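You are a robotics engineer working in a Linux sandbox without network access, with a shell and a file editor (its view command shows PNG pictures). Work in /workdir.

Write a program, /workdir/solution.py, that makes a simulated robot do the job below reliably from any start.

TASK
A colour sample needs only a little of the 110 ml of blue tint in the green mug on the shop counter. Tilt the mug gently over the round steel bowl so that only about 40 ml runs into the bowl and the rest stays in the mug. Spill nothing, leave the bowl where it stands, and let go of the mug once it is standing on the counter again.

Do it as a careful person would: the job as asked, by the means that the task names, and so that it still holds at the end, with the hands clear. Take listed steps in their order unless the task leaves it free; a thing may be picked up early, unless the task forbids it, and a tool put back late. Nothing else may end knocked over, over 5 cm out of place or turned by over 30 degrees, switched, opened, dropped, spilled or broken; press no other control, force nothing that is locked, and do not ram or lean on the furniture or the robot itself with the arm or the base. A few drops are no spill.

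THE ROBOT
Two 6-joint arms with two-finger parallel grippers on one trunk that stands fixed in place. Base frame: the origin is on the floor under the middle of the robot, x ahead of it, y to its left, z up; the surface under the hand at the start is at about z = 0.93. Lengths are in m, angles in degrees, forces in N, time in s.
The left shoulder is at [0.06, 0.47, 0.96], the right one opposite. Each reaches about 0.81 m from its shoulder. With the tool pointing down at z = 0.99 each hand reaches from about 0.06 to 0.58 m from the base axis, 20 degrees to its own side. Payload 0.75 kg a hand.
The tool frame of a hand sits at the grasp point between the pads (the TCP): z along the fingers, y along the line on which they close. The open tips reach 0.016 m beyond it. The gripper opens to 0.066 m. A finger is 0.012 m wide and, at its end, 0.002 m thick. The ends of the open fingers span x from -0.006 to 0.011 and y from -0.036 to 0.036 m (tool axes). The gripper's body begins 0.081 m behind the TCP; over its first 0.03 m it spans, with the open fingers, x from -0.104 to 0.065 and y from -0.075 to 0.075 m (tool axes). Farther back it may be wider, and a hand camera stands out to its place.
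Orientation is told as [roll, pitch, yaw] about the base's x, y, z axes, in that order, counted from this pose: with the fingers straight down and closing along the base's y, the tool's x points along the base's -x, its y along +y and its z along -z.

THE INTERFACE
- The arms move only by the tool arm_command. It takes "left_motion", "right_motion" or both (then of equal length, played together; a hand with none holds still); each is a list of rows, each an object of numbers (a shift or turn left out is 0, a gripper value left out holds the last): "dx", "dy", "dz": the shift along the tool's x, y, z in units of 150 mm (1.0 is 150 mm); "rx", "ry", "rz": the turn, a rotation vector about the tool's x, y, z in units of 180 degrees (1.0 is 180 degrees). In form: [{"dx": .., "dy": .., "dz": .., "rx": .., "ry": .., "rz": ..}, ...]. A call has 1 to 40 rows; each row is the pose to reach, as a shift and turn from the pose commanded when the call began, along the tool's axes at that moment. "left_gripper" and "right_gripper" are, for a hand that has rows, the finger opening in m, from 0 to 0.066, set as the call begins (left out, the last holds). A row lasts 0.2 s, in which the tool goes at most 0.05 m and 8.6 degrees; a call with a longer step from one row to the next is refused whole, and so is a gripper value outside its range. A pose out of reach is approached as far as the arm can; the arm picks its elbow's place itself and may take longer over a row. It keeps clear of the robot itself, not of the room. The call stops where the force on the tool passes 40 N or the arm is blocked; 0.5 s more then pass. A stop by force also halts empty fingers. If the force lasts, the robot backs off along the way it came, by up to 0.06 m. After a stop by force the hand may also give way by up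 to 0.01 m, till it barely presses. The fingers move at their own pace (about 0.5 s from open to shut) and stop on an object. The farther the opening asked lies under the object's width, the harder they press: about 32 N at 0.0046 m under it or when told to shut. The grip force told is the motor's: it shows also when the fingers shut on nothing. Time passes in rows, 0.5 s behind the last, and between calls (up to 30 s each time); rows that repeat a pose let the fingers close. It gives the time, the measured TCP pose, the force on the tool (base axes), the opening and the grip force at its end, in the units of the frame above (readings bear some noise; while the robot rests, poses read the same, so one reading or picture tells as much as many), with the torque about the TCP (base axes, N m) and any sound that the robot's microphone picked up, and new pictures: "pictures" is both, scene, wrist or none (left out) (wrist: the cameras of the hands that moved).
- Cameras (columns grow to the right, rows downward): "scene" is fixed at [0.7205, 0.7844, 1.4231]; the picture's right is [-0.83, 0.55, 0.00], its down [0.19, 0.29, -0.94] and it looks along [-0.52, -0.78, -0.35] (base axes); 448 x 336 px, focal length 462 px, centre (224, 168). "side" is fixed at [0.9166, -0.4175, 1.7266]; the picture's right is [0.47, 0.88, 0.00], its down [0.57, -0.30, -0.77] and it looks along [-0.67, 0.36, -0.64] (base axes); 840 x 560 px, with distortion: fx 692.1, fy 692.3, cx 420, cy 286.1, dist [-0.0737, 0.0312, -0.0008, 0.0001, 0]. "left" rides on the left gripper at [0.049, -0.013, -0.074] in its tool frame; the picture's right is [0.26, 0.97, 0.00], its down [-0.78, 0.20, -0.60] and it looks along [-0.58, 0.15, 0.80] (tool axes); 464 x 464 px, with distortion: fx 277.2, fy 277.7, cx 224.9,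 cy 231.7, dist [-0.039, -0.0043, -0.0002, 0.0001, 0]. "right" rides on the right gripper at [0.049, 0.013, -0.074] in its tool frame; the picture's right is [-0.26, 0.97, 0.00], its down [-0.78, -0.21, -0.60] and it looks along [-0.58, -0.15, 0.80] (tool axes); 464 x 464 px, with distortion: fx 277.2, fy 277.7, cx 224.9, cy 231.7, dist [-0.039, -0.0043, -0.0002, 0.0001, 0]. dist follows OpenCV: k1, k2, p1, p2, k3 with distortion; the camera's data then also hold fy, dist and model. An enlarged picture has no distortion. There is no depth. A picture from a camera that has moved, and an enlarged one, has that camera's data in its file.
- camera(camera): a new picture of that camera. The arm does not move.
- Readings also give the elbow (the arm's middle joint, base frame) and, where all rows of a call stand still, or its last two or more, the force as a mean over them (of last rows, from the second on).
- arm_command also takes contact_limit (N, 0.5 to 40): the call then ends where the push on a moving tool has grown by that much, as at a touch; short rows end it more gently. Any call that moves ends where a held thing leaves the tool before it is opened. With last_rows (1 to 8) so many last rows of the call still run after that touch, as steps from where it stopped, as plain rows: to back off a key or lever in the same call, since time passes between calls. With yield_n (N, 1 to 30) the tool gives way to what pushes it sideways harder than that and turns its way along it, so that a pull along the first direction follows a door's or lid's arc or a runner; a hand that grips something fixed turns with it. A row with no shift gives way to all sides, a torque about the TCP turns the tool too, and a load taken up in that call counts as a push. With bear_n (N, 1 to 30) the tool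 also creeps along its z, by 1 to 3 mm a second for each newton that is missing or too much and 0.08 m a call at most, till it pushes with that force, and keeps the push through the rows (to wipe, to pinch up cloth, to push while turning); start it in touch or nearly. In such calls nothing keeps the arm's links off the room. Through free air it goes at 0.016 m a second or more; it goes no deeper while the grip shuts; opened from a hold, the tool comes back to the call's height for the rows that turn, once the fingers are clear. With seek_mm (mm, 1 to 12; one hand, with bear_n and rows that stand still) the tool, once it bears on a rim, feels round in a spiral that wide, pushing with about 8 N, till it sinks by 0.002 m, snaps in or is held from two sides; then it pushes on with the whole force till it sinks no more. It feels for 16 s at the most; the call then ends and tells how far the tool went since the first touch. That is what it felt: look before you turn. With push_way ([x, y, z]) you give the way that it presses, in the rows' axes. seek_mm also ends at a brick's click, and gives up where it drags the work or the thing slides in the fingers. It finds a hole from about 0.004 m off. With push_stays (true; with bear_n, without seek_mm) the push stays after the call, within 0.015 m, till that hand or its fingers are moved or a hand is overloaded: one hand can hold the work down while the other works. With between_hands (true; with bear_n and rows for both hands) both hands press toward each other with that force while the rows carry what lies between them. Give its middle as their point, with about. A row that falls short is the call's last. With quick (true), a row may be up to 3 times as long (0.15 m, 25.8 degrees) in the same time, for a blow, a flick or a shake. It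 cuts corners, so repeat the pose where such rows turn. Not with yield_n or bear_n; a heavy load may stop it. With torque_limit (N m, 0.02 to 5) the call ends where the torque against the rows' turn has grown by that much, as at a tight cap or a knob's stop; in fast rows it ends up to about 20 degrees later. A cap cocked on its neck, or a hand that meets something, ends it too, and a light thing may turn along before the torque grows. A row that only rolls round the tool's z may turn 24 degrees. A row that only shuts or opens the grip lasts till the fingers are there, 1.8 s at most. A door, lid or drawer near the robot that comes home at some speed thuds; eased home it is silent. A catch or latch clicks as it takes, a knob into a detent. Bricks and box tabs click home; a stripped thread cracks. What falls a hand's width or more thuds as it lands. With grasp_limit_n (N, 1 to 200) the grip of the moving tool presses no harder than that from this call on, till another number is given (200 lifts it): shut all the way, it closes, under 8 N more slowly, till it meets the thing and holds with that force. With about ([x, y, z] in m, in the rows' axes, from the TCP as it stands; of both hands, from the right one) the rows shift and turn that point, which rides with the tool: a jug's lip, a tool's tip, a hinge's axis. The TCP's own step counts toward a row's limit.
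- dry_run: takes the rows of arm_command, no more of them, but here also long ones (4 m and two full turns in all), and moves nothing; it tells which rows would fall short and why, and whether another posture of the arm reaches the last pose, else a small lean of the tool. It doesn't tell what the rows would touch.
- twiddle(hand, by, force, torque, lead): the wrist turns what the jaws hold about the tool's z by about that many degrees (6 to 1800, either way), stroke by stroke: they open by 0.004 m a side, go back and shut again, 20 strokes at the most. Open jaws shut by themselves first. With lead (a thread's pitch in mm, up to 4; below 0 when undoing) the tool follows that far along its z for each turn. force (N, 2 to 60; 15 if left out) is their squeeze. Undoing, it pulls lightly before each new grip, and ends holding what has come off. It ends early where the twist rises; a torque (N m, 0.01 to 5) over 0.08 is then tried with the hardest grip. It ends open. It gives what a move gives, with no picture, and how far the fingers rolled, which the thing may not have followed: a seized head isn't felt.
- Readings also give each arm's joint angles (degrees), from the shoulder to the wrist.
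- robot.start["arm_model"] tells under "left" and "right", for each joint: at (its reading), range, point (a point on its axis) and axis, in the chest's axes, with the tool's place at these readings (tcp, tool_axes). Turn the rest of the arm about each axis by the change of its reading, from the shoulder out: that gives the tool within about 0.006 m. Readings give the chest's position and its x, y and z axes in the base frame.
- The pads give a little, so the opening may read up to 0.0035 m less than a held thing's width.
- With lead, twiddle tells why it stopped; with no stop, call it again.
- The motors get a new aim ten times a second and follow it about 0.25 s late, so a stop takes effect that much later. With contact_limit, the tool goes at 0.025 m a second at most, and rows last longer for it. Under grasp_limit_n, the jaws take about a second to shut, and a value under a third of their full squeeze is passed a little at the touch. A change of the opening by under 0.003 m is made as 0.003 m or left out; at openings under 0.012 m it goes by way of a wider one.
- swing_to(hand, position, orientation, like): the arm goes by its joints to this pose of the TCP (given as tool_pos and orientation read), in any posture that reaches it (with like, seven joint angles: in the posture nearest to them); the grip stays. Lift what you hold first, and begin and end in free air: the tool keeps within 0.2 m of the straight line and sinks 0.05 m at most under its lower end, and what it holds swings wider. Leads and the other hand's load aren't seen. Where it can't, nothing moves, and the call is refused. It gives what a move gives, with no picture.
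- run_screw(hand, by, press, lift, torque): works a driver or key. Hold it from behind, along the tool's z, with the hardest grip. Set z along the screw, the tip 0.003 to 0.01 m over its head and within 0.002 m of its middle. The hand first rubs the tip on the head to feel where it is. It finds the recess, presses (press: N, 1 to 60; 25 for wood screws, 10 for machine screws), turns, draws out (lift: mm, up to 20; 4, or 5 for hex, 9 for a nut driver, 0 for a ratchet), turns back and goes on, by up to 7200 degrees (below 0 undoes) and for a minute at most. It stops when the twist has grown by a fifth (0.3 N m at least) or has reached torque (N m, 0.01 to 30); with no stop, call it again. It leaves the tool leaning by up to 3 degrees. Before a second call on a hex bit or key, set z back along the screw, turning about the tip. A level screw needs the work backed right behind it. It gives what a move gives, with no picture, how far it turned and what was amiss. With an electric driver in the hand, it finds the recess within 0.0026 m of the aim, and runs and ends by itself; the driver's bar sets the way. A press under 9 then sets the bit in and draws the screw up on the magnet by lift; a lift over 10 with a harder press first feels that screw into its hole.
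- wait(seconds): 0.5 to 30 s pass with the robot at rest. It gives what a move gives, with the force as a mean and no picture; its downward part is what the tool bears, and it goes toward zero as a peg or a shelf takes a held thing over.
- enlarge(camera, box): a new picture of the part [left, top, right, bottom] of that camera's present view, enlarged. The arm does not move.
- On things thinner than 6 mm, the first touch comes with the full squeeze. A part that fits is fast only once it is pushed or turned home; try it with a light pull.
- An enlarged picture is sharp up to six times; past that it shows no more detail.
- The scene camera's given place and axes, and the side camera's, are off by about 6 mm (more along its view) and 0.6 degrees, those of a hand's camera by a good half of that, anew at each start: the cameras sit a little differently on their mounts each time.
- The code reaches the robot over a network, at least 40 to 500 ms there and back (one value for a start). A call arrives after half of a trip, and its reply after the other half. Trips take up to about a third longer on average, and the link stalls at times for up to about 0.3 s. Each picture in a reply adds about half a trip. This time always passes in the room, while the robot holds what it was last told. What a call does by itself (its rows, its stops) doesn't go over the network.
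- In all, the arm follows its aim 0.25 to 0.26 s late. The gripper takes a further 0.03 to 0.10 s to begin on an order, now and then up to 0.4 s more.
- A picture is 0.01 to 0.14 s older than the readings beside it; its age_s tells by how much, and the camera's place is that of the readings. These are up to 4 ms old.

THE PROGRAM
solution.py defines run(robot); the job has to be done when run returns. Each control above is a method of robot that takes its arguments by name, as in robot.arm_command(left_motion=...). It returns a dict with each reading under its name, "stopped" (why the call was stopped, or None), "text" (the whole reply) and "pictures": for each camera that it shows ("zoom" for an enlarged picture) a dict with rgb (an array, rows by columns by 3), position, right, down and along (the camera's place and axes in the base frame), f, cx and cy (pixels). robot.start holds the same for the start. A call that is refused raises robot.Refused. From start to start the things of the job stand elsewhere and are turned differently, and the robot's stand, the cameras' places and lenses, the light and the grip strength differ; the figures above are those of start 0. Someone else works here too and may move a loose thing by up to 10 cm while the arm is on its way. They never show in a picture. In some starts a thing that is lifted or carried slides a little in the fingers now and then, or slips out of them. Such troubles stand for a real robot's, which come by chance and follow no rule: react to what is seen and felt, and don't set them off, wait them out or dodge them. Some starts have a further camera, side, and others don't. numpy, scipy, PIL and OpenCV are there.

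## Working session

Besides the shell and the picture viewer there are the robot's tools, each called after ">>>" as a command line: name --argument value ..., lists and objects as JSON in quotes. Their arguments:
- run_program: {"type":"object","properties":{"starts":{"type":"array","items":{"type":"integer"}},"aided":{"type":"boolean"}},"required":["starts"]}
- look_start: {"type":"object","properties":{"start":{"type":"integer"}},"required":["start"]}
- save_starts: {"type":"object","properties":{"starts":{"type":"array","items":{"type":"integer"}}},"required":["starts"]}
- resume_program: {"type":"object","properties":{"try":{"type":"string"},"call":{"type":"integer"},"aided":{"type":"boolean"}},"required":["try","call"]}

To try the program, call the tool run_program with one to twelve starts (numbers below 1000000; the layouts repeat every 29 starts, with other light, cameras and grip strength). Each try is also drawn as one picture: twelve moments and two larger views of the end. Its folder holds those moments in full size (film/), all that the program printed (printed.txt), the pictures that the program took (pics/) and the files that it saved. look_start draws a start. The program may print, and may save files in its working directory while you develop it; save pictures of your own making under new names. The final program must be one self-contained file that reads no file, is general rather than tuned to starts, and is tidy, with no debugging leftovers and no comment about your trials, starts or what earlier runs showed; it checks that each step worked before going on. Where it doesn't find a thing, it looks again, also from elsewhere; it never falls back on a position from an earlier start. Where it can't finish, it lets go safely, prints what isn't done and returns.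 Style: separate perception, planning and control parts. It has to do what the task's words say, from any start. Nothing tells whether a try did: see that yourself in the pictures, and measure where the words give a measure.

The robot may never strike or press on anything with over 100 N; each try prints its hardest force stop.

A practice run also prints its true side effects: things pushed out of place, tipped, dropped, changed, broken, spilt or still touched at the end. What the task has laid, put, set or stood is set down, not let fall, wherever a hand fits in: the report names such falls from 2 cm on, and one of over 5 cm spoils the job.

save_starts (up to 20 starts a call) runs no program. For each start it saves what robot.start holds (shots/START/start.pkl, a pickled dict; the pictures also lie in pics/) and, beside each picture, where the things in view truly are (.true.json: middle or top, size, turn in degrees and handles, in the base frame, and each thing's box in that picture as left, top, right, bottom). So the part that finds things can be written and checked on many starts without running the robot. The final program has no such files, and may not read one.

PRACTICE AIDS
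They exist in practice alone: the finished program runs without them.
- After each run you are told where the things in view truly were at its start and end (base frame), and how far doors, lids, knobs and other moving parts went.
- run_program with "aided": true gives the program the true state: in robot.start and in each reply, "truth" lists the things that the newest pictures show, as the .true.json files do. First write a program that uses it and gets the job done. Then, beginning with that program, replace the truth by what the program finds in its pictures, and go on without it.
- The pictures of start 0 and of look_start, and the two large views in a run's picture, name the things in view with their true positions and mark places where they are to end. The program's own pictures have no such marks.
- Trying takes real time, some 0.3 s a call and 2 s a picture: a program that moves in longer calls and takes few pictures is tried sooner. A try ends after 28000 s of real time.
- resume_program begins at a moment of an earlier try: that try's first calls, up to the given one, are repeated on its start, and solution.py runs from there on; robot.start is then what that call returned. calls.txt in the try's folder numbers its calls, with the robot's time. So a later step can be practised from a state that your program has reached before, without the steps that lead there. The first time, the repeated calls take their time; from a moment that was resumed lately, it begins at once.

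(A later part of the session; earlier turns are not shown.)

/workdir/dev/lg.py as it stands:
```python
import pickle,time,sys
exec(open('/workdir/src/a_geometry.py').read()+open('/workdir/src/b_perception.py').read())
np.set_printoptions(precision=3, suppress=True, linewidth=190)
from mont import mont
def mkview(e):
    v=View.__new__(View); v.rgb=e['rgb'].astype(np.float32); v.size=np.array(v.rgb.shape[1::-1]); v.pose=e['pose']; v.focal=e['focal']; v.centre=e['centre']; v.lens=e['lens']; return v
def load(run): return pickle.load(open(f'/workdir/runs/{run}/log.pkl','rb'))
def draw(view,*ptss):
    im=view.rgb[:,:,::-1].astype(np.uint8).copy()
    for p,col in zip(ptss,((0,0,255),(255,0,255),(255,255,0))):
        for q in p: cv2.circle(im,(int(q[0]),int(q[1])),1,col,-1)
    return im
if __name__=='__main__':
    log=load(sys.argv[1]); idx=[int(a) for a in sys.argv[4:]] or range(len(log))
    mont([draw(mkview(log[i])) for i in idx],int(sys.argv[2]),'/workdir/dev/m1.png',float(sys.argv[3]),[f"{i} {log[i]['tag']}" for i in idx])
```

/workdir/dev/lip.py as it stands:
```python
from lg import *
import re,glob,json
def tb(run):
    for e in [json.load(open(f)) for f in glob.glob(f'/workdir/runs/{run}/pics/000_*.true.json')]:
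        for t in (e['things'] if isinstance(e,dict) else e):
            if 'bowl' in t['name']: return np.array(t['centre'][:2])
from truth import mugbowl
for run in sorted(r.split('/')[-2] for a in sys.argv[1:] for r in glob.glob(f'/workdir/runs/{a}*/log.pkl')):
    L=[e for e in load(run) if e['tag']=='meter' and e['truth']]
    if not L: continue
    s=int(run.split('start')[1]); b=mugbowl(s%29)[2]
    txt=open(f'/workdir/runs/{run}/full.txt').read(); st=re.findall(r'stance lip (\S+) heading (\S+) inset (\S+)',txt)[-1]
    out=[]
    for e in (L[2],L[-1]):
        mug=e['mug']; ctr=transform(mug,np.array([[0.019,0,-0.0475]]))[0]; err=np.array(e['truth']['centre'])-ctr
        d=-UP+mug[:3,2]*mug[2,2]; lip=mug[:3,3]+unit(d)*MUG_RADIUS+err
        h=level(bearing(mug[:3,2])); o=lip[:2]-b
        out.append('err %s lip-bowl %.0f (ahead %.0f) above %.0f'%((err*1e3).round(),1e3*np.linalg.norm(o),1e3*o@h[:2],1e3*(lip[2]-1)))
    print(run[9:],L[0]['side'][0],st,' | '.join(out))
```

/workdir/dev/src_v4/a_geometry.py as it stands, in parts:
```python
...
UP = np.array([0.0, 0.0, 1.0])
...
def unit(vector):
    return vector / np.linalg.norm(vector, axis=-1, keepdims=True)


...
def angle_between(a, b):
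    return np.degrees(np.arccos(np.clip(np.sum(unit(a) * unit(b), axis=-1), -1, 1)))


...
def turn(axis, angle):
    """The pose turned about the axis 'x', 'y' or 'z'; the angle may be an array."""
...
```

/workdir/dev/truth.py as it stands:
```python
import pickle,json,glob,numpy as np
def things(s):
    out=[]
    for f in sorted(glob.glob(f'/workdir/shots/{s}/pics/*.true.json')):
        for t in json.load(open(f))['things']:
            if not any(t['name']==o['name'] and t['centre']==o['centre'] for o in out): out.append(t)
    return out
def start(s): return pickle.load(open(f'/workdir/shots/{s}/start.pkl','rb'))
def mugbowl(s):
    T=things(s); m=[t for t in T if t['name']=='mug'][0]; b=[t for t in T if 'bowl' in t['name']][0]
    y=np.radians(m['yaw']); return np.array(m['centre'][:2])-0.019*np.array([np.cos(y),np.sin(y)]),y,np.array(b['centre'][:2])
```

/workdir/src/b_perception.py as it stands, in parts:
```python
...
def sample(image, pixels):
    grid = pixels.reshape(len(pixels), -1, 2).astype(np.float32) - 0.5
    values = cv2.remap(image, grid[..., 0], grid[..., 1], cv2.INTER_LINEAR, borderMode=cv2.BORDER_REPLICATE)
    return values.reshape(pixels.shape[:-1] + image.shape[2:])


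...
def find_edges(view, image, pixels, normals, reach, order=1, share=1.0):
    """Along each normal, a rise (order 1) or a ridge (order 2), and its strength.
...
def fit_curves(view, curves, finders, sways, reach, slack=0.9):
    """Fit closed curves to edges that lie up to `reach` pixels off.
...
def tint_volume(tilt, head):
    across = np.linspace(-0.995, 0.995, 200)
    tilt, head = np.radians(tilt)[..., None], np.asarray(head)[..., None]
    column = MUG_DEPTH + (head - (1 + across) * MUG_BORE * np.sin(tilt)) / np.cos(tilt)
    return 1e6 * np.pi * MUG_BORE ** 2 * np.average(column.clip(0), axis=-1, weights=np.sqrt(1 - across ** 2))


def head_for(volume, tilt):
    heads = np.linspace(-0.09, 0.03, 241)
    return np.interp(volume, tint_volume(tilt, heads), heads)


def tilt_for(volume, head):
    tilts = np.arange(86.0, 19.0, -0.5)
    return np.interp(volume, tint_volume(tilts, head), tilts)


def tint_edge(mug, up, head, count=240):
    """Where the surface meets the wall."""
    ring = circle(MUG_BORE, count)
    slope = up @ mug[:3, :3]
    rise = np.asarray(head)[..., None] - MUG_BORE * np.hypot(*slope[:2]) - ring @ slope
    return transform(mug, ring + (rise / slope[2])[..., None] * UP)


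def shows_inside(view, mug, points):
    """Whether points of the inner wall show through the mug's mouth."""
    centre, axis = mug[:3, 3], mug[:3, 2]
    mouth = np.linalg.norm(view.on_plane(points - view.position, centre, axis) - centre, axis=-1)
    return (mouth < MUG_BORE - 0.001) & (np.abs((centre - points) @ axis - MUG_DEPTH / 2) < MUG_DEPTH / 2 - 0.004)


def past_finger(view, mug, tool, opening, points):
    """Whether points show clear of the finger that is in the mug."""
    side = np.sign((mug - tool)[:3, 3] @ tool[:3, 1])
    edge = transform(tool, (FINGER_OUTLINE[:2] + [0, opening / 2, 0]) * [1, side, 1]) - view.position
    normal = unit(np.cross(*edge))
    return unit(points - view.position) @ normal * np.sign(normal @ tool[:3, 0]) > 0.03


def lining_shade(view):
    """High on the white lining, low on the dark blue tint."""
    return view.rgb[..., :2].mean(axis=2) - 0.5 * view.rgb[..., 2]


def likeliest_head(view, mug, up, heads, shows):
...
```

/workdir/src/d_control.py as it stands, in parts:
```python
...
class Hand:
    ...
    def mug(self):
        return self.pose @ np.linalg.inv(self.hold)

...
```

```bash
cd /workdir; cut -c1-260 runs/021_start123/full.txt | sed -n '25,140p'; cd dev; python3 lip.py 021
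```

```text
 110   hold r34.2 d16.2 lean -23.4/-0.6 az59 w7.7 tilt 8.6 true 11 F28 q [ 54  25  60 -28 102 -91]
 113   hold r34.2 d16.2 lean -23.3/-0.6 az59 w7.7 tilt 19.4 true 24 F29 q [  60   31   52  -39   97 -112]
 116   hold r34.2 d16.3 lean -23.1/-0.7 az59 w7.7 tilt 29.5 true 35 F24 q [  62   33   50  -47   83 -128]
 119   hold r34.4 d15.8 lean -23.0/-0.5 az59 w7.7 tilt 39.3 true 45 F12 q [  62   34   46  -48   64 -146]
 122   hold r34.4 d15.8 lean -23.4/-0.1 az59 w7.7 tilt 49.4 true 54 F25 q [  59   36   49  -43   36 -160]
 124 bowlcheck same
 124 BOWL lip [-23. -20.   3.] coarse [ -3.  -2. -12.]
 126   hold r34.5 d15.7 lean -23.7/0.1 az59 w7.7 tilt 49.8 true 55 F10 q [  59   39   47  -54   41 -147]
 128 bowlcheck same
 128 BOWL lip [-24. -22.   5.] coarse [-16. -17.   2.]
 128 stance lip 125 heading 170 inset 31 [50. 56. 62. 68. 74.]
 128   hold r34.4 d15.9 lean -23.6/0.1 az59 w7.7 tilt 49.6 true 55 F1 q [  59   40   47  -54   41 -148]
 128 METER tilt 53.2 offset -1.6 up [6.7 4.3]
 133   hold r34.5 d15.6 lean -23.2/0.0 az59 w7.7 tilt 53.1 true 58 F31 q [  59   39   54  -65   38 -137]
 133 METER tilt 57.2 offset -0.9 up [7.2 4.5]
Beginning anew: the left arm was stopped: stopped in row 8 (left hand): the force on the tool passed its limit at 40 N (the readings are from after the stop); the commanded pose is now the measured one.
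 139   hold r34.5 d15.6 lean -23.8/0.6 az59 w7.7 tilt 49.2 true 55 F13 q [  59   39   47  -54   41 -148]
While freeing the hand, the left arm was stopped: stopped in row 7 (left hand): the force on the tool passed its limit at 40 N (the readings are from after the stop); the commanded pose is now the measured one.
 143   hold r34.5 d15.4 lean -22.9/0.3 az60 w7.7 tilt 39.2 true 44 F28 q [  58   39   43  -40   52 -157]
While freeing the hand, the left arm was stopped: stopped in row 6 (left hand): the force on the tool passed its limit at 40 N (the readings are from after the stop); the commanded pose is now the measured one.
While freeing the hand, the left arm was stopped: stopped in row 5 (left hand): the force on the tool passed its limit at 40 N (the readings are from after the stop); the commanded pose is now the measured one.
While freeing the hand, the left arm was stopped: stopped in row 4 (left hand): the force on the tool passed its limit at 40 N (the readings are from after the stop); the commanded pose is now the measured one.
While freeing the hand, the left arm was stopped: stopped in row 5 (left hand): the force on the tool passed its limit at 40 N (the readings are from after the stop); the commanded pose is now the measured one.
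 150   hold r35.0 d14.8 lean -18.0/0.1 az62 w6.6 tilt 34.9 true 40 F36 q [  56   37   45  -33   58 -159]
 153   hold r35.0 d15.1 lean -18.3/-0.5 az62 w6.6 tilt 15.4 true 20 F20 q [  52   30   41  -14   78 -162]
 156   hold r35.0 d15.1 lean -17.8/-1.1 az62 w6.6 tilt 4.3 true 2 F31 q [  47   28   56   -2   80 -157]
 176 bowl [ 0.427 -0.102  1.   ] [array([ 0.423, -0.104]), array([ 0.431, -0.106])]
 184 mug left [0.414 0.039] hdl 10 V 107.5 rest 68.2
 184 plan left score 8.8 az 60 False
 187   servo [ 3.  1. -0.] lean 5.9 F26
 190   servo [5. 1. 1.] lean 5.6 F8
 192   servo [5. 2. 0.] lean 5.6 F8
 194   servo [ 0. -0.  1.] lean 5.6 F23
 196   hold r33.9 d18.7 lean -23.8/1.8 az58 w7.8 tilt 6.5 true 1 F8 q [  49   25   67   -6   68 -150]
 198   hold r34.0 d18.6 lean -22.4/-0.1 az58 w7.8 tilt 3.6 true 3 F29 q [  49   26   62   -7   74 -150]
 200   hold r34.0 d18.5 lean -22.5/0.1 az58 w7.8 tilt 5.6 true 0 F20 q [  48   26   61   -5   74 -151]
 200 bowlcheck same
 203   hold r34.0 d18.7 lean -22.2/-0.2 az58 w7.8 tilt 13.7 true 19 F24 q [  54   32   42  -19   78 -159]
 206   hold r34.1 d18.3 lean -22.1/0.0 az58 w7.8 tilt 34.1 true 39 F8 q [  58   34   42  -34   64 -163]
 209   hold r34.0 d18.6 lean -22.0/-0.1 az58 w7.8 tilt 49.4 true 54 F2 q [  60   40   43  -50   52 -160]
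 210 bowlcheck same
 210 BOWL lip [-21. -21.   6.] coarse [-15. -16.   3.]
 210 stance lip 140 heading 180 inset 35 [50. 56. 62. 68. 74.]
 210   hold r34.0 d18.8 lean -22.0/-0.2 az58 w7.8 tilt 50.2 true 55 F12 q [  60   40   43  -51   51 -161]
 210 METER tilt 55.7 offset -0.1 up [7.5 6.3]
 215   hold r34.1 d18.3 lean -21.9/0.1 az58 w7.8 tilt 50.9 true 56 F36 q [  60   39   47  -55   49 -157]
 215 METER tilt 57.1 offset 0.7 up [8.2 7.1]
Beginning anew: the left arm was stopped: stopped in row 6 (left hand): the force on the tool passed its limit at 40 N (the readings are from after the stop); the commanded pose is now the measured one.
 220   hold r34.2 d18.2 lean -22.0/0.2 az58 w7.8 tilt 50.3 true 56 F23 q [  60   39   44  -51   52 -161]
 222   hold r34.0 d18.4 lean -21.9/0.1 az58 w7.8 tilt 33.0 true 38 F15 q [  57   33   42  -31   64 -168]
 225   hold r34.1 d18.4 lean -22.4/0.5 az58 w7.8 tilt 10.4 true 16 F29 q [  51   31   43  -13   77 -166]
 228   hold r34.1 d18.3 lean -22.1/0.1 az58 w7.8 tilt 4.8 true 1 F32 q [  47   28   57   -1   74 -163]
 248 bowl [ 0.425 -0.1    1.   ] [array([ 0.421, -0.102]), array([ 0.432, -0.106])]
 256 mug left [0.418 0.034] hdl -0 V 107.9 rest 68.2
 256 plan left score 6.5 az 60 False
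 259   servo [3. 0. 1.] lean 5.8 F22
 262   servo [5. 1. 1.] lean 5.5 F8
 264   servo [5. 1. 0.] lean 5.6 F8
 266   servo [ 1. -0.  0.] lean 5.6 F19
 267   servo [-0. -0.  0.] lean 5.7 F5
 269   hold r34.0 d16.4 lean -24.5/1.1 az59 w7.7 tilt 6.7 true 1 F5 q [  47   26   66   -2   66 -162]
 272   hold r34.4 d16.0 lean -23.1/-0.4 az59 w7.7 tilt 3.5 true 3 F28 q [  47   26   62   -3   71 -161]
 274   hold r34.5 d15.8 lean -23.1/-0.3 az59 w7.7 tilt 6.0 true 0 F30 q [  46   28   58    0   74 -163]
 274 bowlcheck same
 277   hold r34.5 d15.7 lean -23.4/-0.1 az59 w7.7 tilt 11.2 true 16 F19 q [  51   30   42  -11   75 -164]
 280   hold r34.5 d15.6 lean -22.7/-0.3 az60 w7.7 tilt 30.1 true 35 F34 q [  56   34   42  -28   61 -162]
 282   hold r34.7 d15.2 lean -22.4/-0.1 az60 w7.7 tilt 50.2 true 55 F4 q [  59   38   50  -55   42 -146]
 284 bowlcheck same
 284 BOWL lip [-26. -20.   5.] coarse [-18. -15.   1.]
 284 stance lip 125 heading 170 inset 31 [50. 56. 62. 68. 74.]
 284   hold r34.5 d15.6 lean -22.4/-0.3 az60 w7.7 tilt 50.1 true 55 F8 q [  59   38   50  -55   42 -146]
 284 METER tilt 55.4 offset 0.7 up [8.5 6.7]
 288   hold r34.4 d15.8 lean -22.5/-0.3 az60 w7.7 tilt 51.2 true 56 F26 q [  59   38   53  -59   40 -141]
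 288 METER tilt 56.1 offset 0.3 up [8.1 6.5]
 291   hold r34.7 d15.3 lean -22.5/0.0 az60 w7.5 tilt 55.1 true 59 F34 q [  60   37   58  -71   38 -131]
 291 V 107.5 tilt 60.3 head -0.3
 293   hold r34.7 d15.2 lean -22.4/0.0 az60 w7.5 tilt 58.5 true 63 F34 q [  60   35   61  -78   37 -125]
 293 V 107.0 tilt 63.5 head 2.7
 296   hold r34.6 d15.5 lean -22.5/-0.1 az60 w7.5 tilt 60.9 true 65 F25 q [  61   35   62  -83   38 -120]
 296 V 106.7 tilt 65.9 head 4.8
 297   hold r34.5 d15.6 lean -22.4/-0.0 az60 w7.5 tilt 62.3 true 66 F22 q [  61   35   64  -87   38 -116]
 297 V 103.2 tilt 67.2 head 5.3
 299   hold r34.4 d15.8 lean -22.6/-0.1 az60 w7.5 tilt 62.9 true 67 F20 q [  61   35   64  -89   38 -116]
 299 V 98.2 tilt 67.9 head 5.1
 301   hold r34.5 d15.7 lean -22.4/-0.1 az60 w7.5 tilt 64.1 true 68 F17 q [  61   35   65  -91   38 -113]
 301 V 93.7 tilt 69.0 head 5.2
 303   hold r34.5 d15.7 lean -22.5/-0.1 az60 w7.5 tilt 65.0 true 69 F15 q [  61   35   66  -94   38 -111]
 303 V 89.3 tilt 70.0 head 5.3
 305   hold r34.5 d15.6 lean -22.8/0.1 az60 w7.5 tilt 65.4 true 69 F14 q [  61   35   66  -96   38 -109]
 305 V 85.9 tilt 70.6 head 5.3
 306   hold r34.4 d15.8 lean -22.7/-0.1 az60 w7.5 tilt 67.1 true 71 F13 q [  61   35   67  -99   39 -106]
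 306 V 82.5 tilt 72.2 head 6.0
 308   hold r34.5 d15.8 lean -22.6/0.0 az60 w7.5 tilt 66.7 true 70 F15 q [  61   35   67  -98   39 -107]
 308 V 76.8 tilt 71.7 head 4.6
 310   hold r34.6 d15.5 lean -22.5/0.1 az60 w7.5 tilt 67.3 true 71 F6 q [  61   35   67  -99   40 -107]
 310 V 75.2 tilt 72.3 head 4.9
 311   hold r34.6 d14.9 lean -21.8/0.6 az61 w7.5 tilt 67.7 true 71 F5 q [  62   35   67  -99   40 -106]
 311 V 69.7 tilt 72.2 head 3.8
 315   hold r34.4 d15.7 lean -22.6/0.5 az61 w7.5 tilt 49.7 true 54 F32 q [  60   38   49  -55   44 -146]
 318   hold r34.4 d15.6 lean -22.7/0.6 az61 w7.5 tilt 28.0 true 33 F16 q [  56   35   42  -28   63 -162]
 321   hold r34.5 d15.6 lean -22.7/0.2 az61 w7.5 tilt 9.9 true 15 F10 q [  51   30   42  -13   78 -162]
 324   hold r34.5 d15.6 lean -22.5/0.1 az61 w7.5 tilt 5.4 true 1 F31 q [  47   28   57   -2   74 -161]
 339 mug left [0.42  0.036] hdl 4 V 69.8 rest 68.2
Done: about 38 ml of 40 ml have been poured.
0 l ('125', '160', '12') err [ 7.  8. -4.] lip-bowl 13 (ahead 3) above 60 | err [10. 10. -5.] lip-bowl 16 (ahead 0) above 50
1 r ('-155', '140', '10') err [2. 1. 3.] lip-bowl 12 (ahead -6) above 69 | err [3. 3. 4.] lip-bowl 11 (ahead -8) above 48
123 l ('125', '170', '31') err [-15. -15.   7.] lip-bowl 16 (ahead 7) above 77 | err [-26. -22.   2.] lip-bowl 14 (ahead 13) above 53
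137 r ('-170', '120', '16') err [ 0. -1.  2.] lip-bowl 19 (ahead -19) above 63 | err [ 1. -2.  3.] lip-bowl 19 (ahead -19) above 47
26 r ('-155', '130', '22') err [  4. -16.  -9.] lip-bowl 28 (ahead -27) above 44 | err [  4. -18.  -7.] lip-bowl 30 (ahead -29) above 31
27 r ('-155', '130', '31') err [-6. 20.  6.] lip-bowl 17 (ahead -15) above 54 | err [-7. 22.  4.] lip-bowl 15 (ahead -13) above 41
4 r ('-155', '140', '24') err [-1.  8.  3.] lip-bowl 19 (ahead -19) above 50 | err [-1.  9.  4.] lip-bowl 18 (ahead -18) above 43
7 l ('140', '180', '37') err [-20. -21.   6.] lip-bowl 7 (ahead 3) above 43 | err [-23. -25.   5.] lip-bowl 9 (ahead 7) above 50
```

View /workdir/runs/021_start123/film.png

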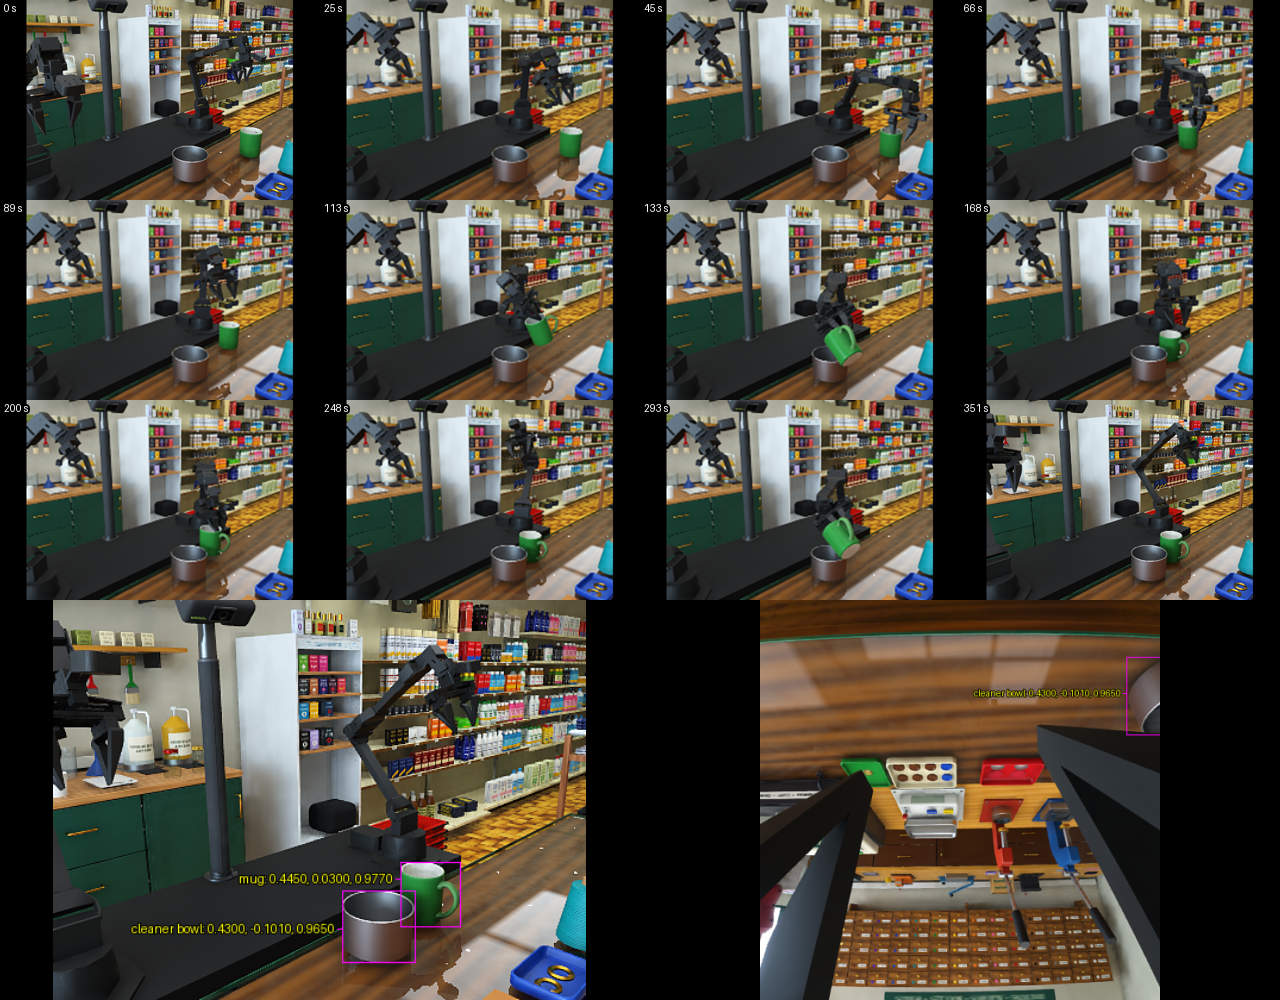

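```bash
cd /workdir; awk '$1>=140 && $1<=260' runs/021_start1/full.txt | cut -c1-130 | head -70; cat dev/v1.py
```

```text
 141   hold r34.6 d17.0 lean 16.3/-1.4 az-153 w5.3 tilt 5.9 true 6 F16 q [  56   29   42  -15   95 -146]
 144   hold r34.5 d17.2 lean 16.4/-1.4 az-153 w5.3 tilt 28.9 true 29 F25 q [  59   14   66  -38   86 -147]
 147   hold r34.7 d16.7 lean 16.0/-1.2 az-154 w5.3 tilt 51.0 true 51 F18 q [  61    3   94  -62   74 -135]
 149 bowlcheck same
 149 BOWL lip [-3. 10.  7.] coarse [ 14. -17.  -6.]
 152   hold r34.5 d17.3 lean 16.4/-1.3 az-153 w5.3 tilt 51.4 true 51 F17 q [  60    3   97  -63   72 -133]
 154 bowlcheck same
 154 BOWL lip [-4. 10.  6.] coarse [1. 1. 1.]
 154 stance lip -140 heading 150 inset 10 [51. 58. 64. 70. 76.]
 154   hold r34.7 d16.7 lean 16.0/-1.0 az-154 w5.3 tilt 51.5 true 51 F16 q [  60    2   97  -64   72 -134]
 154 METER tilt 54.6 offset 2.6 up [ 2.1 -7.2]
 159   hold r34.6 d16.9 lean 16.1/-1.1 az-154 w5.3 tilt 55.8 true 55 F3 q [  62    2   99  -68   74 -130]
 159 METER tilt 58.1 offset 2.4 up [ 1.1 -7.1]
 162   hold r34.6 d16.7 lean 16.0/-1.0 az-154 w5.3 tilt 59.2 true 59 F2 q [  63    3  101  -72   75 -128]
 162 V 99.3 tilt 61.5 head -0.6
 164   hold r34.6 d16.9 lean 16.3/-0.9 az-153 w5.3 tilt 61.6 true 61 F2 q [  63    4  102  -75   76 -126]
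 164 V 98.1 tilt 64.1 head 1.7
 167   hold r34.7 d16.7 lean 16.1/-0.8 az-154 w5.3 tilt 64.1 true 64 F3 q [  64    4  104  -78   76 -124]
 167 V 97.4 tilt 66.5 head 3.7
 169   hold r34.6 d17.0 lean 16.6/-0.8 az-153 w5.3 tilt 66.9 true 67 F3 q [  65    5  104  -81   78 -122]
 169 V 101.2 tilt 69.5 head 6.9
 171   hold r34.6 d17.1 lean 16.5/-0.9 az-153 w5.3 tilt 66.2 true 66 F13 q [  65    5  104  -80   77 -123]
 171 V 96.1 tilt 68.8 head 5.5
 173   hold r34.6 d16.9 lean 16.4/-0.7 az-154 w5.3 tilt 66.3 true 66 F15 q [  64    5  104  -80   77 -122]
 173 V 96.2 tilt 69.0 head 5.7
 175   hold r34.6 d16.9 lean 16.6/-0.7 az-154 w5.3 tilt 66.5 true 66 F10 q [  65    5  104  -80   78 -122]
 175 V 97.4 tilt 69.3 head 6.1
 177   hold r34.7 d16.8 lean 16.3/-0.7 az-154 w5.3 tilt 66.7 true 66 F17 q [  65    5  104  -81   78 -122]
 177 V 94.6 tilt 69.3 head 5.7
 179   hold r34.7 d16.7 lean 16.3/-0.6 az-154 w5.3 tilt 67.0 true 67 F6 q [  65    5  105  -81   78 -122]
 179 V 94.6 tilt 69.7 head 6.0
 180   hold r34.7 d16.8 lean 16.5/-0.6 az-154 w5.3 tilt 67.0 true 67 F15 q [  65    5  104  -81   79 -122]
 180 V 94.7 tilt 69.9 head 6.1
 182   hold r34.5 d17.1 lean 16.5/-0.8 az-153 w5.3 tilt 67.1 true 67 F3 q [  65    5  104  -81   78 -122]
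 182 V 93.4 tilt 69.8 head 5.9
 184   hold r34.5 d17.3 lean 16.8/-0.7 az-153 w5.3 tilt 67.0 true 67 F5 q [  65    5  105  -81   78 -122]
 184 V 94.5 tilt 69.8 head 6.1
 186   hold r34.6 d16.8 lean 16.3/-0.7 az-154 w5.3 tilt 67.2 true 67 F14 q [  65    5  105  -81   78 -122]
 186 V 92.4 tilt 69.8 head 5.7
 188   hold r34.7 d16.7 lean 16.2/-0.6 az-154 w5.3 tilt 67.5 true 67 F9 q [  65    5  105  -81   79 -121]
 188 V 94.7 tilt 70.2 head 6.4
 190   hold r34.6 d16.9 lean 16.4/-0.6 az-154 w5.3 tilt 66.9 true 67 F10 q [  65    5  104  -81   78 -122]
 190 V 91.1 tilt 69.7 head 5.4
 192   hold r34.6 d16.8 lean 16.4/-0.5 az-154 w5.3 tilt 67.2 true 67 F3 q [  65    5  104  -81   78 -122]
 192 V 90.4 tilt 70.0 head 5.6
 193   hold r34.6 d16.8 lean 16.4/-0.5 az-154 w5.3 tilt 67.9 true 68 F2 q [  65    5  105  -82   79 -121]
 193 V 93.6 tilt 70.7 head 6.7
 195   hold r34.6 d16.8 lean 16.3/-0.6 az-154 w5.3 tilt 67.4 true 67 F14 q [  65    6  104  -81   79 -122]
 195 V 89.7 tilt 70.2 head 5.6
 197   hold r34.6 d17.0 lean 16.6/-0.6 az-154 w5.3 tilt 67.9 true 68 F7 q [  65    6  105  -82   79 -121]
 197 V 92.4 tilt 70.8 head 6.5
 199   hold r34.6 d16.9 lean 16.3/-0.6 az-154 w5.3 tilt 67.2 true 67 F10 q [  65    6  104  -81   78 -121]
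 199 V 88.8 tilt 69.9 head 5.2
 201   hold r34.6 d16.8 lean 16.2/-0.5 az-154 w5.3 tilt 67.9 true 68 F14 q [  65    6  105  -82   79 -121]
 201 V 92.8 tilt 70.6 head 6.4
 203   hold r34.7 d16.6 lean 16.2/-0.5 az-154 w5.3 tilt 67.6 true 67 F11 q [  65    6  104  -81   79 -121]
 203 V 88.9 tilt 70.4 head 5.7
 205   hold r34.7 d16.7 lean 16.3/-0.5 az-154 w5.3 tilt 67.7 true 68 F8 q [  65    5  105  -82   79 -121]
 205 V 92.1 tilt 70.6 head 6.3
 206   hold r34.7 d16.7 lean 16.3/-0.4 az-154 w5.3 tilt 67.8 true 68 F4 q [  65    6  105  -82   79 -121]
 206 V 91.6 tilt 70.6 head 6.3
 208   hold r34.6 d16.9 lean 16.4/-0.5 az-154 w5.3 tilt 67.2 true 67 F14 q [  65    6  104  -81   79 -122]
 208 V 92.0 tilt 70.1 head 5.9
 210   hold r34.6 d16.9 lean 16.2/-0.6 az-154 w5.3 tilt 67.5 true 67 F2 q [  65    6  104  -81   78 -121]
 210 V 88.9 tilt 70.2 head 5.4
 212   hold r34.6 d17.1 lean 16.6/-0.5 az-154 w5.3 tilt 67.8 true 68 F3 q [  65    6  105  -82   79 -121]
 212 V 92.2 tilt 70.8 head 6.5
 214   hold r34.6 d16.8 lean 16.3/-0.5 az-154 w5.3 tilt 68.0 true 68 F5 q [  65    6  105  -82   79 -121]
 214 V 87.4 tilt 70.9 head 5.7
 216   hold r34.7 d16.7 lean 16.3/-0.4 az-154 w5.3 tilt 67.3 true 67 F11 q [  65    6  105  -81   79 -121]
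from lg import *
log=load(sys.argv[1]); ims=[];labs=[]
sel=[i for i,e in enumerate(log) if e['tag']=='meter']
if len(sys.argv)>4: sel=[sel[int(a)] for a in sys.argv[4:]]
for i in sel:
    e=log[i]; v=mkview(e); mug=e['tool']@np.linalg.inv(e['mhold'])
    pts=tint_edge(mug,*e['surf'],120); ok=shows_inside(v,mug,pts)&past_finger(v,mug,e['tool'],e['opening'],pts)
    ims.append(draw(v,v.project(pts[ok]))); labs.append('%d t%.0f %.1f'%(i,e['t'],e['mtilt']))
mont(ims,int(sys.argv[2]),'/workdir/dev/m1.png',float(sys.argv[3]),labs)
```

```bash
cd /workdir/dev; python3 v1.py 021_start1 4 0.5 0 1 3 5 12 25 40 43 44 46 50 52
```

```text
(no output)
```

View /workdir/dev/m1.png

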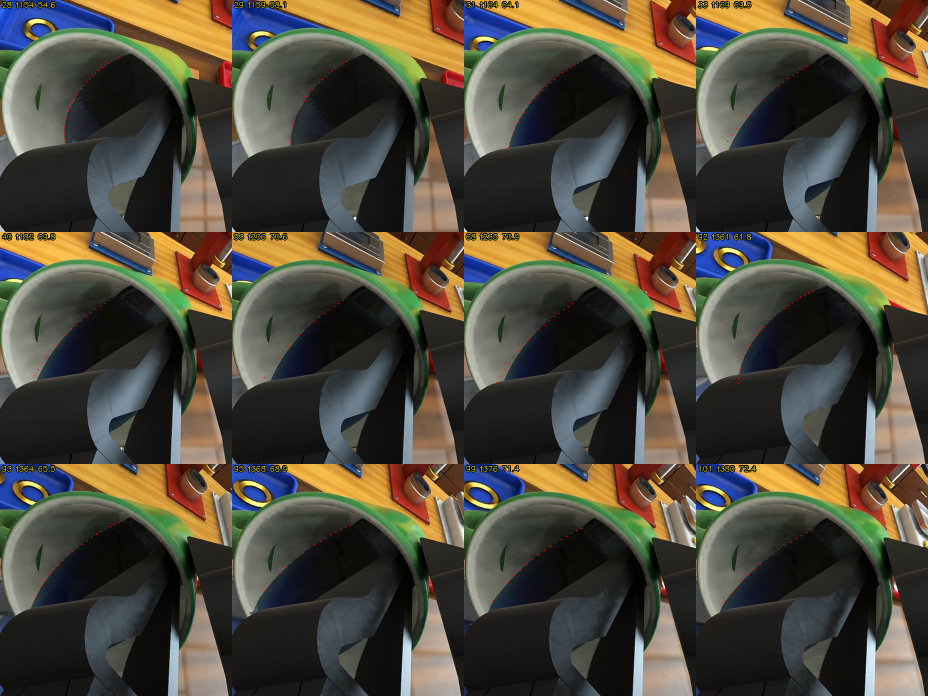

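```bash
cd /workdir/dev; cat > m2.py <<'E'
from lg import *
import re,glob
def pours(pats):
    for run in sorted(r.split('/')[-2] for a in pats for r in glob.glob(f'/workdir/runs/{a}*/log.pkl')):
        L=load(run); cur=[]; V0=None
        for e in L:
            if e['tag']=='meter' and 'mhold' in e: cur.append(e)
            elif e['tag']=='stand' and e['out']:
                if len(cur)>4: yield run,V0,e['out'][1],cur
                cur=[]; V0=e['out'][1]
if __name__=='__main__':
    P=list(pours(sys.argv[1:])); pickle.dump(P,open('pours.pkl','wb'))
    for run,V0,V1,es in P:
        o=''
        for e in es[:2]:
            up,head=e['surf']; mug=e['tool']@np.linalg.inv(e['mhold']); raw=angle_between(up,mug[:3,2])
            o+=' | true %s raw %.1f byhead %.1f'%(e['truth'] and e['truth']['tilt'],raw,tilt_for(V0,head))
        print(run,es[0]['side'][0],'V %.1f %.1f n%d'%(V0,V1,len(es)),'last in %.1f'%es[-1]['Vin'],o)
E
python3 m2.py 017 018 019 020 021; df -h /workdir | tail -1; nproc
```

```text
017_start14 l V 88.1 46.8 n12 last in 51.2  | true 51 raw 53.9 byhead 52.1 | true 61 raw 63.8 byhead 61.7
017_start29 l V 85.8 41.1 n11 last in 48.2  | true 53 raw 54.4 byhead 52.8 | true 61 raw 62.8 byhead 60.5
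017_start4 r V 81.6 42.1 n10 last in 46.1  | true 56 raw 58.1 byhead 56.9 | true 62 raw 62.5 byhead 63.2
017_start6 l V 101.0 60.4 n12 last in 65.0  | true 52 raw 55.7 byhead 52.3 | true 57 raw 60.4 byhead 57.7
018_start26 l V 84.5 49.7 n14 last in 53.3  | true 55 raw 57.1 byhead 55.3 | true 60 raw 65.0 byhead 59.1
018_start29 l V 85.4 40.6 n10 last in 50.3  | true 52 raw 54.8 byhead 52.8 | true 60 raw 61.9 byhead 60.3
018_start5 l V 75.9 33.7 n12 last in 38.1  | true 56 raw 59.4 byhead 57.3 | true 62 raw 65.1 byhead 62.6
019_start116 l V 110.5 70.5 n9 last in 73.7  | true 50 raw 48.6 byhead 48.7 | true 59 raw 57.7 byhead 59.4
019_start117 r V 110.0 65.6 n7 last in 76.0  | true 49 raw 46.8 byhead 48.8 | true 62 raw 59.8 byhead 63.1
019_start123 l V 108.1 70.4 n6 last in 78.9  | true 55 raw 51.5 byhead 52.1 | true 61 raw 59.3 byhead 61.5
019_start132 r V 82.1 41.2 n9 last in 47.6  | true 59 raw 59.0 byhead 60.4 | true 64 raw 63.6 byhead 65.7
019_start136 r V 89.7 50.9 n8 last in 55.4  | true 53 raw 53.0 byhead 53.1 | true 63 raw 62.8 byhead 64.2
019_start139 l V 82.0 37.6 n10 last in 47.6  | true 54 raw 52.7 byhead 53.1 | true 66 raw 66.7 byhead 65.3
019_start142 r V 80.3 35.6 n8 last in 44.2  | true 54 raw 49.6 byhead 52.7 | true 70 raw 69.3 byhead 70.7
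019_start143 r V 108.1 65.6 n13 last in 71.6  | true 49 raw 52.8 byhead 49.5 | true 56 raw 58.2 byhead 56.6
020_start117 r V 109.7 69.1 n9 last in 72.4  | true 49 raw 49.5 byhead 49.3 | true 59 raw 59.9 byhead 59.8
020_start123 l V 108.4 67.2 n8 last in 75.3  | true 55 raw 55.8 byhead 53.5 | true 57 raw 56.8 byhead 55.2
020_start124 r V 106.3 68.0 n10 last in 70.2  | true 53 raw 54.8 byhead 52.7 | true 58 raw 60.1 byhead 58.7
020_start139 l V 81.8 37.4 n12 last in 46.0  | true 52 raw 55.6 byhead 52.5 | true 60 raw 63.3 byhead 60.2
020_start26 r V 85.4 44.5 n10 last in 47.6  | true 52 raw 50.5 byhead 51.6 | true 66 raw 67.5 byhead 66.2
020_start5 l V 77.0 36.9 n12 last in 40.4  | true 55 raw 60.1 byhead 56.5 | true 61 raw 64.8 byhead 62.1
020_start6 l V 101.1 58.5 n14 last in 63.2  | true 52 raw 55.5 byhead 52.5 | true 57 raw 60.7 byhead 58.0
021_start0 l V 90.2 45.3 n11 last in 52.2  | true 52 raw 51.9 byhead 51.7 | true 63 raw 64.4 byhead 63.5
021_start1 r V 99.2 82.4 n42 last in 88.1  | true 51 raw 57.0 byhead 52.2 | true 55 raw 60.5 byhead 55.7
021_start1 r V 81.5 61.6 n11 last in 61.6  | true 55 raw 56.8 byhead 56.2 | true 63 raw 64.2 byhead 63.5
021_start123 l V 107.9 69.8 n14 last in 75.2  | true 55 raw 57.8 byhead 54.8 | true 56 raw 58.5 byhead 55.8
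021_start137 r V 109.0 69.5 n9 last in 71.3  | true 51 raw 49.6 byhead 51.2 | true 61 raw 61.6 byhead 62.4
021_start26 r V 85.6 46.2 n8 last in 54.4  | true 53 raw 53.7 byhead 53.7 | true 64 raw 63.8 byhead 61.4
021_start27 r V 93.5 49.3 n10 last in 55.6  | true 54 raw 53.6 byhead 54.7 | true 62 raw 62.2 byhead 63.9
021_start4 r V 81.8 40.9 n10 last in 45.4  | true 56 raw 55.9 byhead 56.1 | true 64 raw 66.2 byhead 65.7
021_start7 l V 83.7 40.6 n11 last in 45.8  | true 60 raw 60.8 byhead 60.4 | true 63 raw 64.0 byhead 62.9
/dev/vda        252G  5.6G   76G   7% /
2
```

```bash
cd /workdir/dev; cat > m3.py <<'E'
from lg import *
from scipy.optimize import brentq
from multiprocessing import Pool
P=pickle.load(open('pours.pkl','rb'))
def mugof(e): return e['tool']@np.linalg.inv(e['mhold'])
def reference(V0,V1,es):
    t=np.array([e['t'] for e in es]); tl=np.array([angle_between(mugof(e)[:3,2],UP) for e in es])
    # tilt changes in the second before the reading
    tt=np.ravel([[a-1.3,a-.3] for a in t])[1:]; ll=np.ravel([[a,b] for a,b in zip(np.r_[tl[0],tl[:-1]],tl)])[1:]
    tt=np.maximum.accumulate(np.r_[tt,t[-1]+1.0,t[-1]+2.0]); ll=np.r_[ll,tl[-1],tl[-1]-5]
    ts=np.arange(t[0],tt[-1],.1)
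    def sim(d):
        V=V0;o=[]
        for a in np.interp(ts,tt,ll)+d:
            o.append(V); V-=.1*.6*max(1e3*head_for(V,a)-2,0)**2
        return np.array(o)
    d=brentq(lambda d:sim(d)[-1]-V1,-10,10,xtol=.02)
    return np.interp(t+.2,ts,sim(d)),tl+d
def ref(p): return reference(*p[1:])
if __name__=='__main__':
    R=Pool(2).map(ref,P); pickle.dump(R,open('refs.pkl','wb'))
    for p,(V,tl) in zip(P,R):
        es=p[3]; tr=np.array([e['truth']['tilt'] if e['truth'] else np.nan for e in es])
        print(p[0],'dtilt %.1f'%np.nanmean(tl-tr),'endV-V1 %.1f'%(V[-1]-p[2]),(np.array([e['Vin'] for e in es[3:]])-V[2:-1]).round().astype(int)[-14:])
E
time python3 m3.py
```

```text
017_start14 dtilt 0.8 endV-V1 0.8 [-1 -1  0  0  0  1  2  2  2]
017_start29 dtilt 0.9 endV-V1 0.5 [-1  1  2  3  2  4  5  5]
017_start4 dtilt 0.9 endV-V1 1.3 [-1 -1 -2 -2 -2 -1  0]
017_start6 dtilt 0.5 endV-V1 0.6 [-1 -2 -1  1  1  1  4  5  2]
018_start26 dtilt 2.0 endV-V1 0.7 [-6 -5 -7 -1 -2  6  4 -2 10 -1  1]
018_start29 dtilt 2.4 endV-V1 1.0 [ 1 -4 -2  4  5  0  6]
018_start5 dtilt 2.2 endV-V1 0.6 [ 0  0 -2 -4  2  1  0  3  1]
019_start116 dtilt -0.9 endV-V1 1.8 [-2 -4 -7 -7 -5 -3]
019_start117 dtilt 0.8 endV-V1 2.6 [2 1 0 1]
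019_start123 dtilt 1.4 endV-V1 3.0 [-4 -4 -2]
019_start132 dtilt 1.4 endV-V1 1.3 [-1  0  0  1  1  1]
019_start136 dtilt 0.6 endV-V1 1.8 [ 0  0 -1 -3 -1]
019_start139 dtilt 1.6 endV-V1 1.0 [1 6 6 7 7 7 7]
019_start142 dtilt 1.2 endV-V1 1.6 [5 5 4 4 4]
019_start143 dtilt -0.2 endV-V1 0.8 [-2 -3 -2 -1  0  1  2  3  3  3]
020_start117 dtilt 0.3 endV-V1 1.3 [ 0  0  0 -2 -1 -1]
020_start123 dtilt 1.9 endV-V1 1.4 [-3 -1 -1  0  2]
020_start124 dtilt 0.2 endV-V1 1.1 [-2 -3 -3 -3 -3 -2 -2]
020_start139 dtilt 1.1 endV-V1 1.1 [-2 -1  1  2  3  4  4  4  5]
020_start26 dtilt 0.8 endV-V1 0.6 [ 0  1 -1  0  1  1  1]
020_start5 dtilt 1.2 endV-V1 0.5 [-1 -2 -1  0  0  0  0  1  2]
020_start6 dtilt 0.6 endV-V1 0.5 [ 0 -1 -1 -1  1  1  1  2  2  4  3]
021_start0 dtilt 1.1 endV-V1 0.2 [0 1 2 3 3 3 4 5]
021_start1 dtilt -0.2 endV-V1 0.3 [4 7 3 7 7 5 8 5 5 5 4 8 6 5]
021_start1 dtilt 0.0 endV-V1 0.8 [-1 -2 -2 -3 -3 -3 -3 -3]
021_start123 dtilt -0.1 endV-V1 0.7 [ 0 -1  0  1  1  1  2  3  5  2  3]
021_start137 dtilt 0.2 endV-V1 1.1 [-1 -1 -3 -3 -2 -2]
021_start26 dtilt 1.6 endV-V1 2.0 [-1 -1 -1  0  1]
021_start27 dtilt 1.0 endV-V1 1.6 [-1 -1 -1 -1  0  1  1]
021_start4 dtilt 0.9 endV-V1 0.9 [-1 -1  0  0  1  1  1]
021_start7 dtilt 1.9 endV-V1 0.8 [ 0 -4 -2  0 -1  3  1  2]
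real	0m6.451s
user	0m10.914s
sys	0m0.436s
```

```bash
cd /workdir/dev; cat > m4.py <<'E'
from lg import *
from multiprocessing import Pool
P=pickle.load(open('pours.pkl','rb')); R=pickle.load(open('refs.pkl','rb'))
def mugof(e): return e['tool']@np.linalg.inv(e['mhold'])
def fit(e,up,sway,volume,reach,dmin,fixV=False,share=.6):
    view=mkview(e); mug=mugof(e); tool=e['tool']; opening=e['opening']
    shade = np.log(lining_shade(view).clip(0) + 8)
    def shows(points):
        return shows_inside(view, mug, points) & past_finger(view, mug, tool, opening, points) & ((mug[:3,3]-points)@mug[:3,2]>dmin)
    def edges(view, points, pixels, normals, reach):
        found, strength = find_edges(view, shade, pixels, normals, reach, share=share)
        darker = sample(shade, found + 4 * normals) - sample(shade, found - 4 * normals) > 0.15
        return found, (strength > 0.02) & darker & shows(points)
    def surface(values):
        return (turn("x", values[1]) @ turn("y", values[2]))[:3, :3] @ up, head + values[0]
    heads=head_for(volume,angle_between(up,mug[:3,2]))+np.arange(-reach,reach,.0003)
    head = likeliest_head(view, mug, up, heads, shows)
    values, (seen,) = fit_curves(view, lambda trial: [tint_edge(mug, *surface(trial), 900)], [edges],[0.05, sway, sway], 14)
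    return surface(values) if seen > 0.01 else None
def meter(p,dmin=0,dmin0=0,mode='off',sway=.01):
    run,V0,V1,es=p
    s=fit(es[1],UP,3.,V0,.012,dmin0)
    if s is None: return [np.nan]*(len(es)-2)
    up,head=s; mug=mugof(es[1]); raw=angle_between(up,mug[:3,2])
    bias=2.4 if mode=='off' else raw-tilt_for(V0,head)
    if mode=='lean':   # turn the normal to the tilt told by the volume
        ax=unit(np.cross(up,mug[:3,2])); up=Rotation.from_rotvec(ax*bias,degrees=True).apply(up); bias=0
    s=fit(es[1],up,.01,V0,.009,dmin)
    if s is None: return [np.nan]*(len(es)-2)
    off=head_for(V0,angle_between(up,mug[:3,2])-bias)-s[1]
    V=V0;o=[]
    for e in es[2:]:
        s=fit(e,up,sway,V,.009,dmin)
        if s is None: o.append(np.nan); continue
        V=float(tint_volume(angle_between(s[0],mugof(e)[:3,2])-bias,s[1]+off)); o.append(V)
    return o
def job(a):
    i,k=a; return np.array(meter(P[i],**k))-R[i][0][2:]
if __name__=='__main__':
  with Pool(2) as pool:
    for k in eval(sys.argv[1]):
        E=pool.map(job,[(i,k) for i in range(len(P))])
        last=np.array([np.nanmean(e[-2:]) for e in E]); rough=np.array([np.nanstd(np.diff(e))/1.4 for e in E])
        print(k,'nan',sum(np.isnan(e).sum() for e in E),'last %.1f+-%.1f rough %.1f'%(np.nanmean(last),np.nanstd(last),np.nanmean(rough)),' '.join('%.0f'%x for x in last),flush=True)
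E
time python3 m4.py "[dict(),dict(mode='vol'),dict(mode='lean'),dict(dmin=.025),dict(dmin=.025,mode='vol'),dict(dmin=.025,mode='lean'),dict(dmin=.035,mode='lean'),dict(sway=3.),dict(sway=3.,mode='vol')]" 2>&1 | grep -v Warn
```

```text
{} nan 0 last 1.3+-2.6 rough 1.0 2 5 -0 2 -2 4 1 -2 1 -3 1 -1 7 4 3 -0 1 -1 5 1 2 3 4 7 -2 1 -2 0 1 1 1
{'mode': 'vol'} nan 0 last 2.1+-2.4 rough 1.0 2 5 3 2 -4 4 1 1 4 -2 5 1 8 5 4 1 2 -1 4 2 1 2 5 4 -1 1 -0 0 4 3 2
{'mode': 'lean'} nan 0 last 2.3+-2.9 rough 1.1 1 3 4 2 -5 4 1 0 6 -3 5 1 7 5 1 1 2 -0 6 2 4 4 5 -2 -1 4 0 0 8 3 2
{'dmin': 0.025} nan 0 last 1.8+-3.1 rough 0.9 3 5 0 2 -2 5 1 -2 -0 -4 2 -2 7 3 4 0 1 -0 6 1 3 4 4 11 -2 2 -2 -1 1 3 2
{'dmin': 0.025, 'mode': 'vol'} nan 0 last 2.6+-2.7 rough 0.9 3 5 3 2 -4 5 1 1 3 -2 6 0 8 4 5 2 1 1 5 2 3 3 5 8 -1 2 -0 -1 4 4 2
{'dmin': 0.025, 'mode': 'lean'} nan 0 last 2.1+-2.9 rough 1.0 2 3 4 3 -7 6 -2 0 5 -3 4 -1 7 4 3 2 -0 -0 6 2 3 4 5 3 -1 3 -0 0 5 4 1
{'dmin': 0.035, 'mode': 'lean'} nan 0 last 2.0+-3.1 rough 1.2 3 3 4 1 0 5 0 -1 2 -9 4 -1 7 2 4 2 1 1 6 2 3 3 6 3 -1 4 -0 -4 5 5 3
{'sway': 3.0} nan 0 last -0.0+-4.8 rough 2.6 2 5 -0 -2 9 -5 2 -11 -1 -0 5 -4 7 2 -5 -5 2 -3 6 -4 4 3 4 8 -5 -2 -4 -8 -2 4 -1
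{'sway': 3.0, 'mode': 'vol'} nan 0 last 0.7+-4.4 rough 2.6 2 5 2 -2 7 -4 1 -9 2 1 8 -2 7 4 -4 -4 3 -2 5 -3 4 3 5 6 -4 -3 -3 -8 1 5 0
real	2m11.081s
user	3m56.727s
sys	0m11.380s
```

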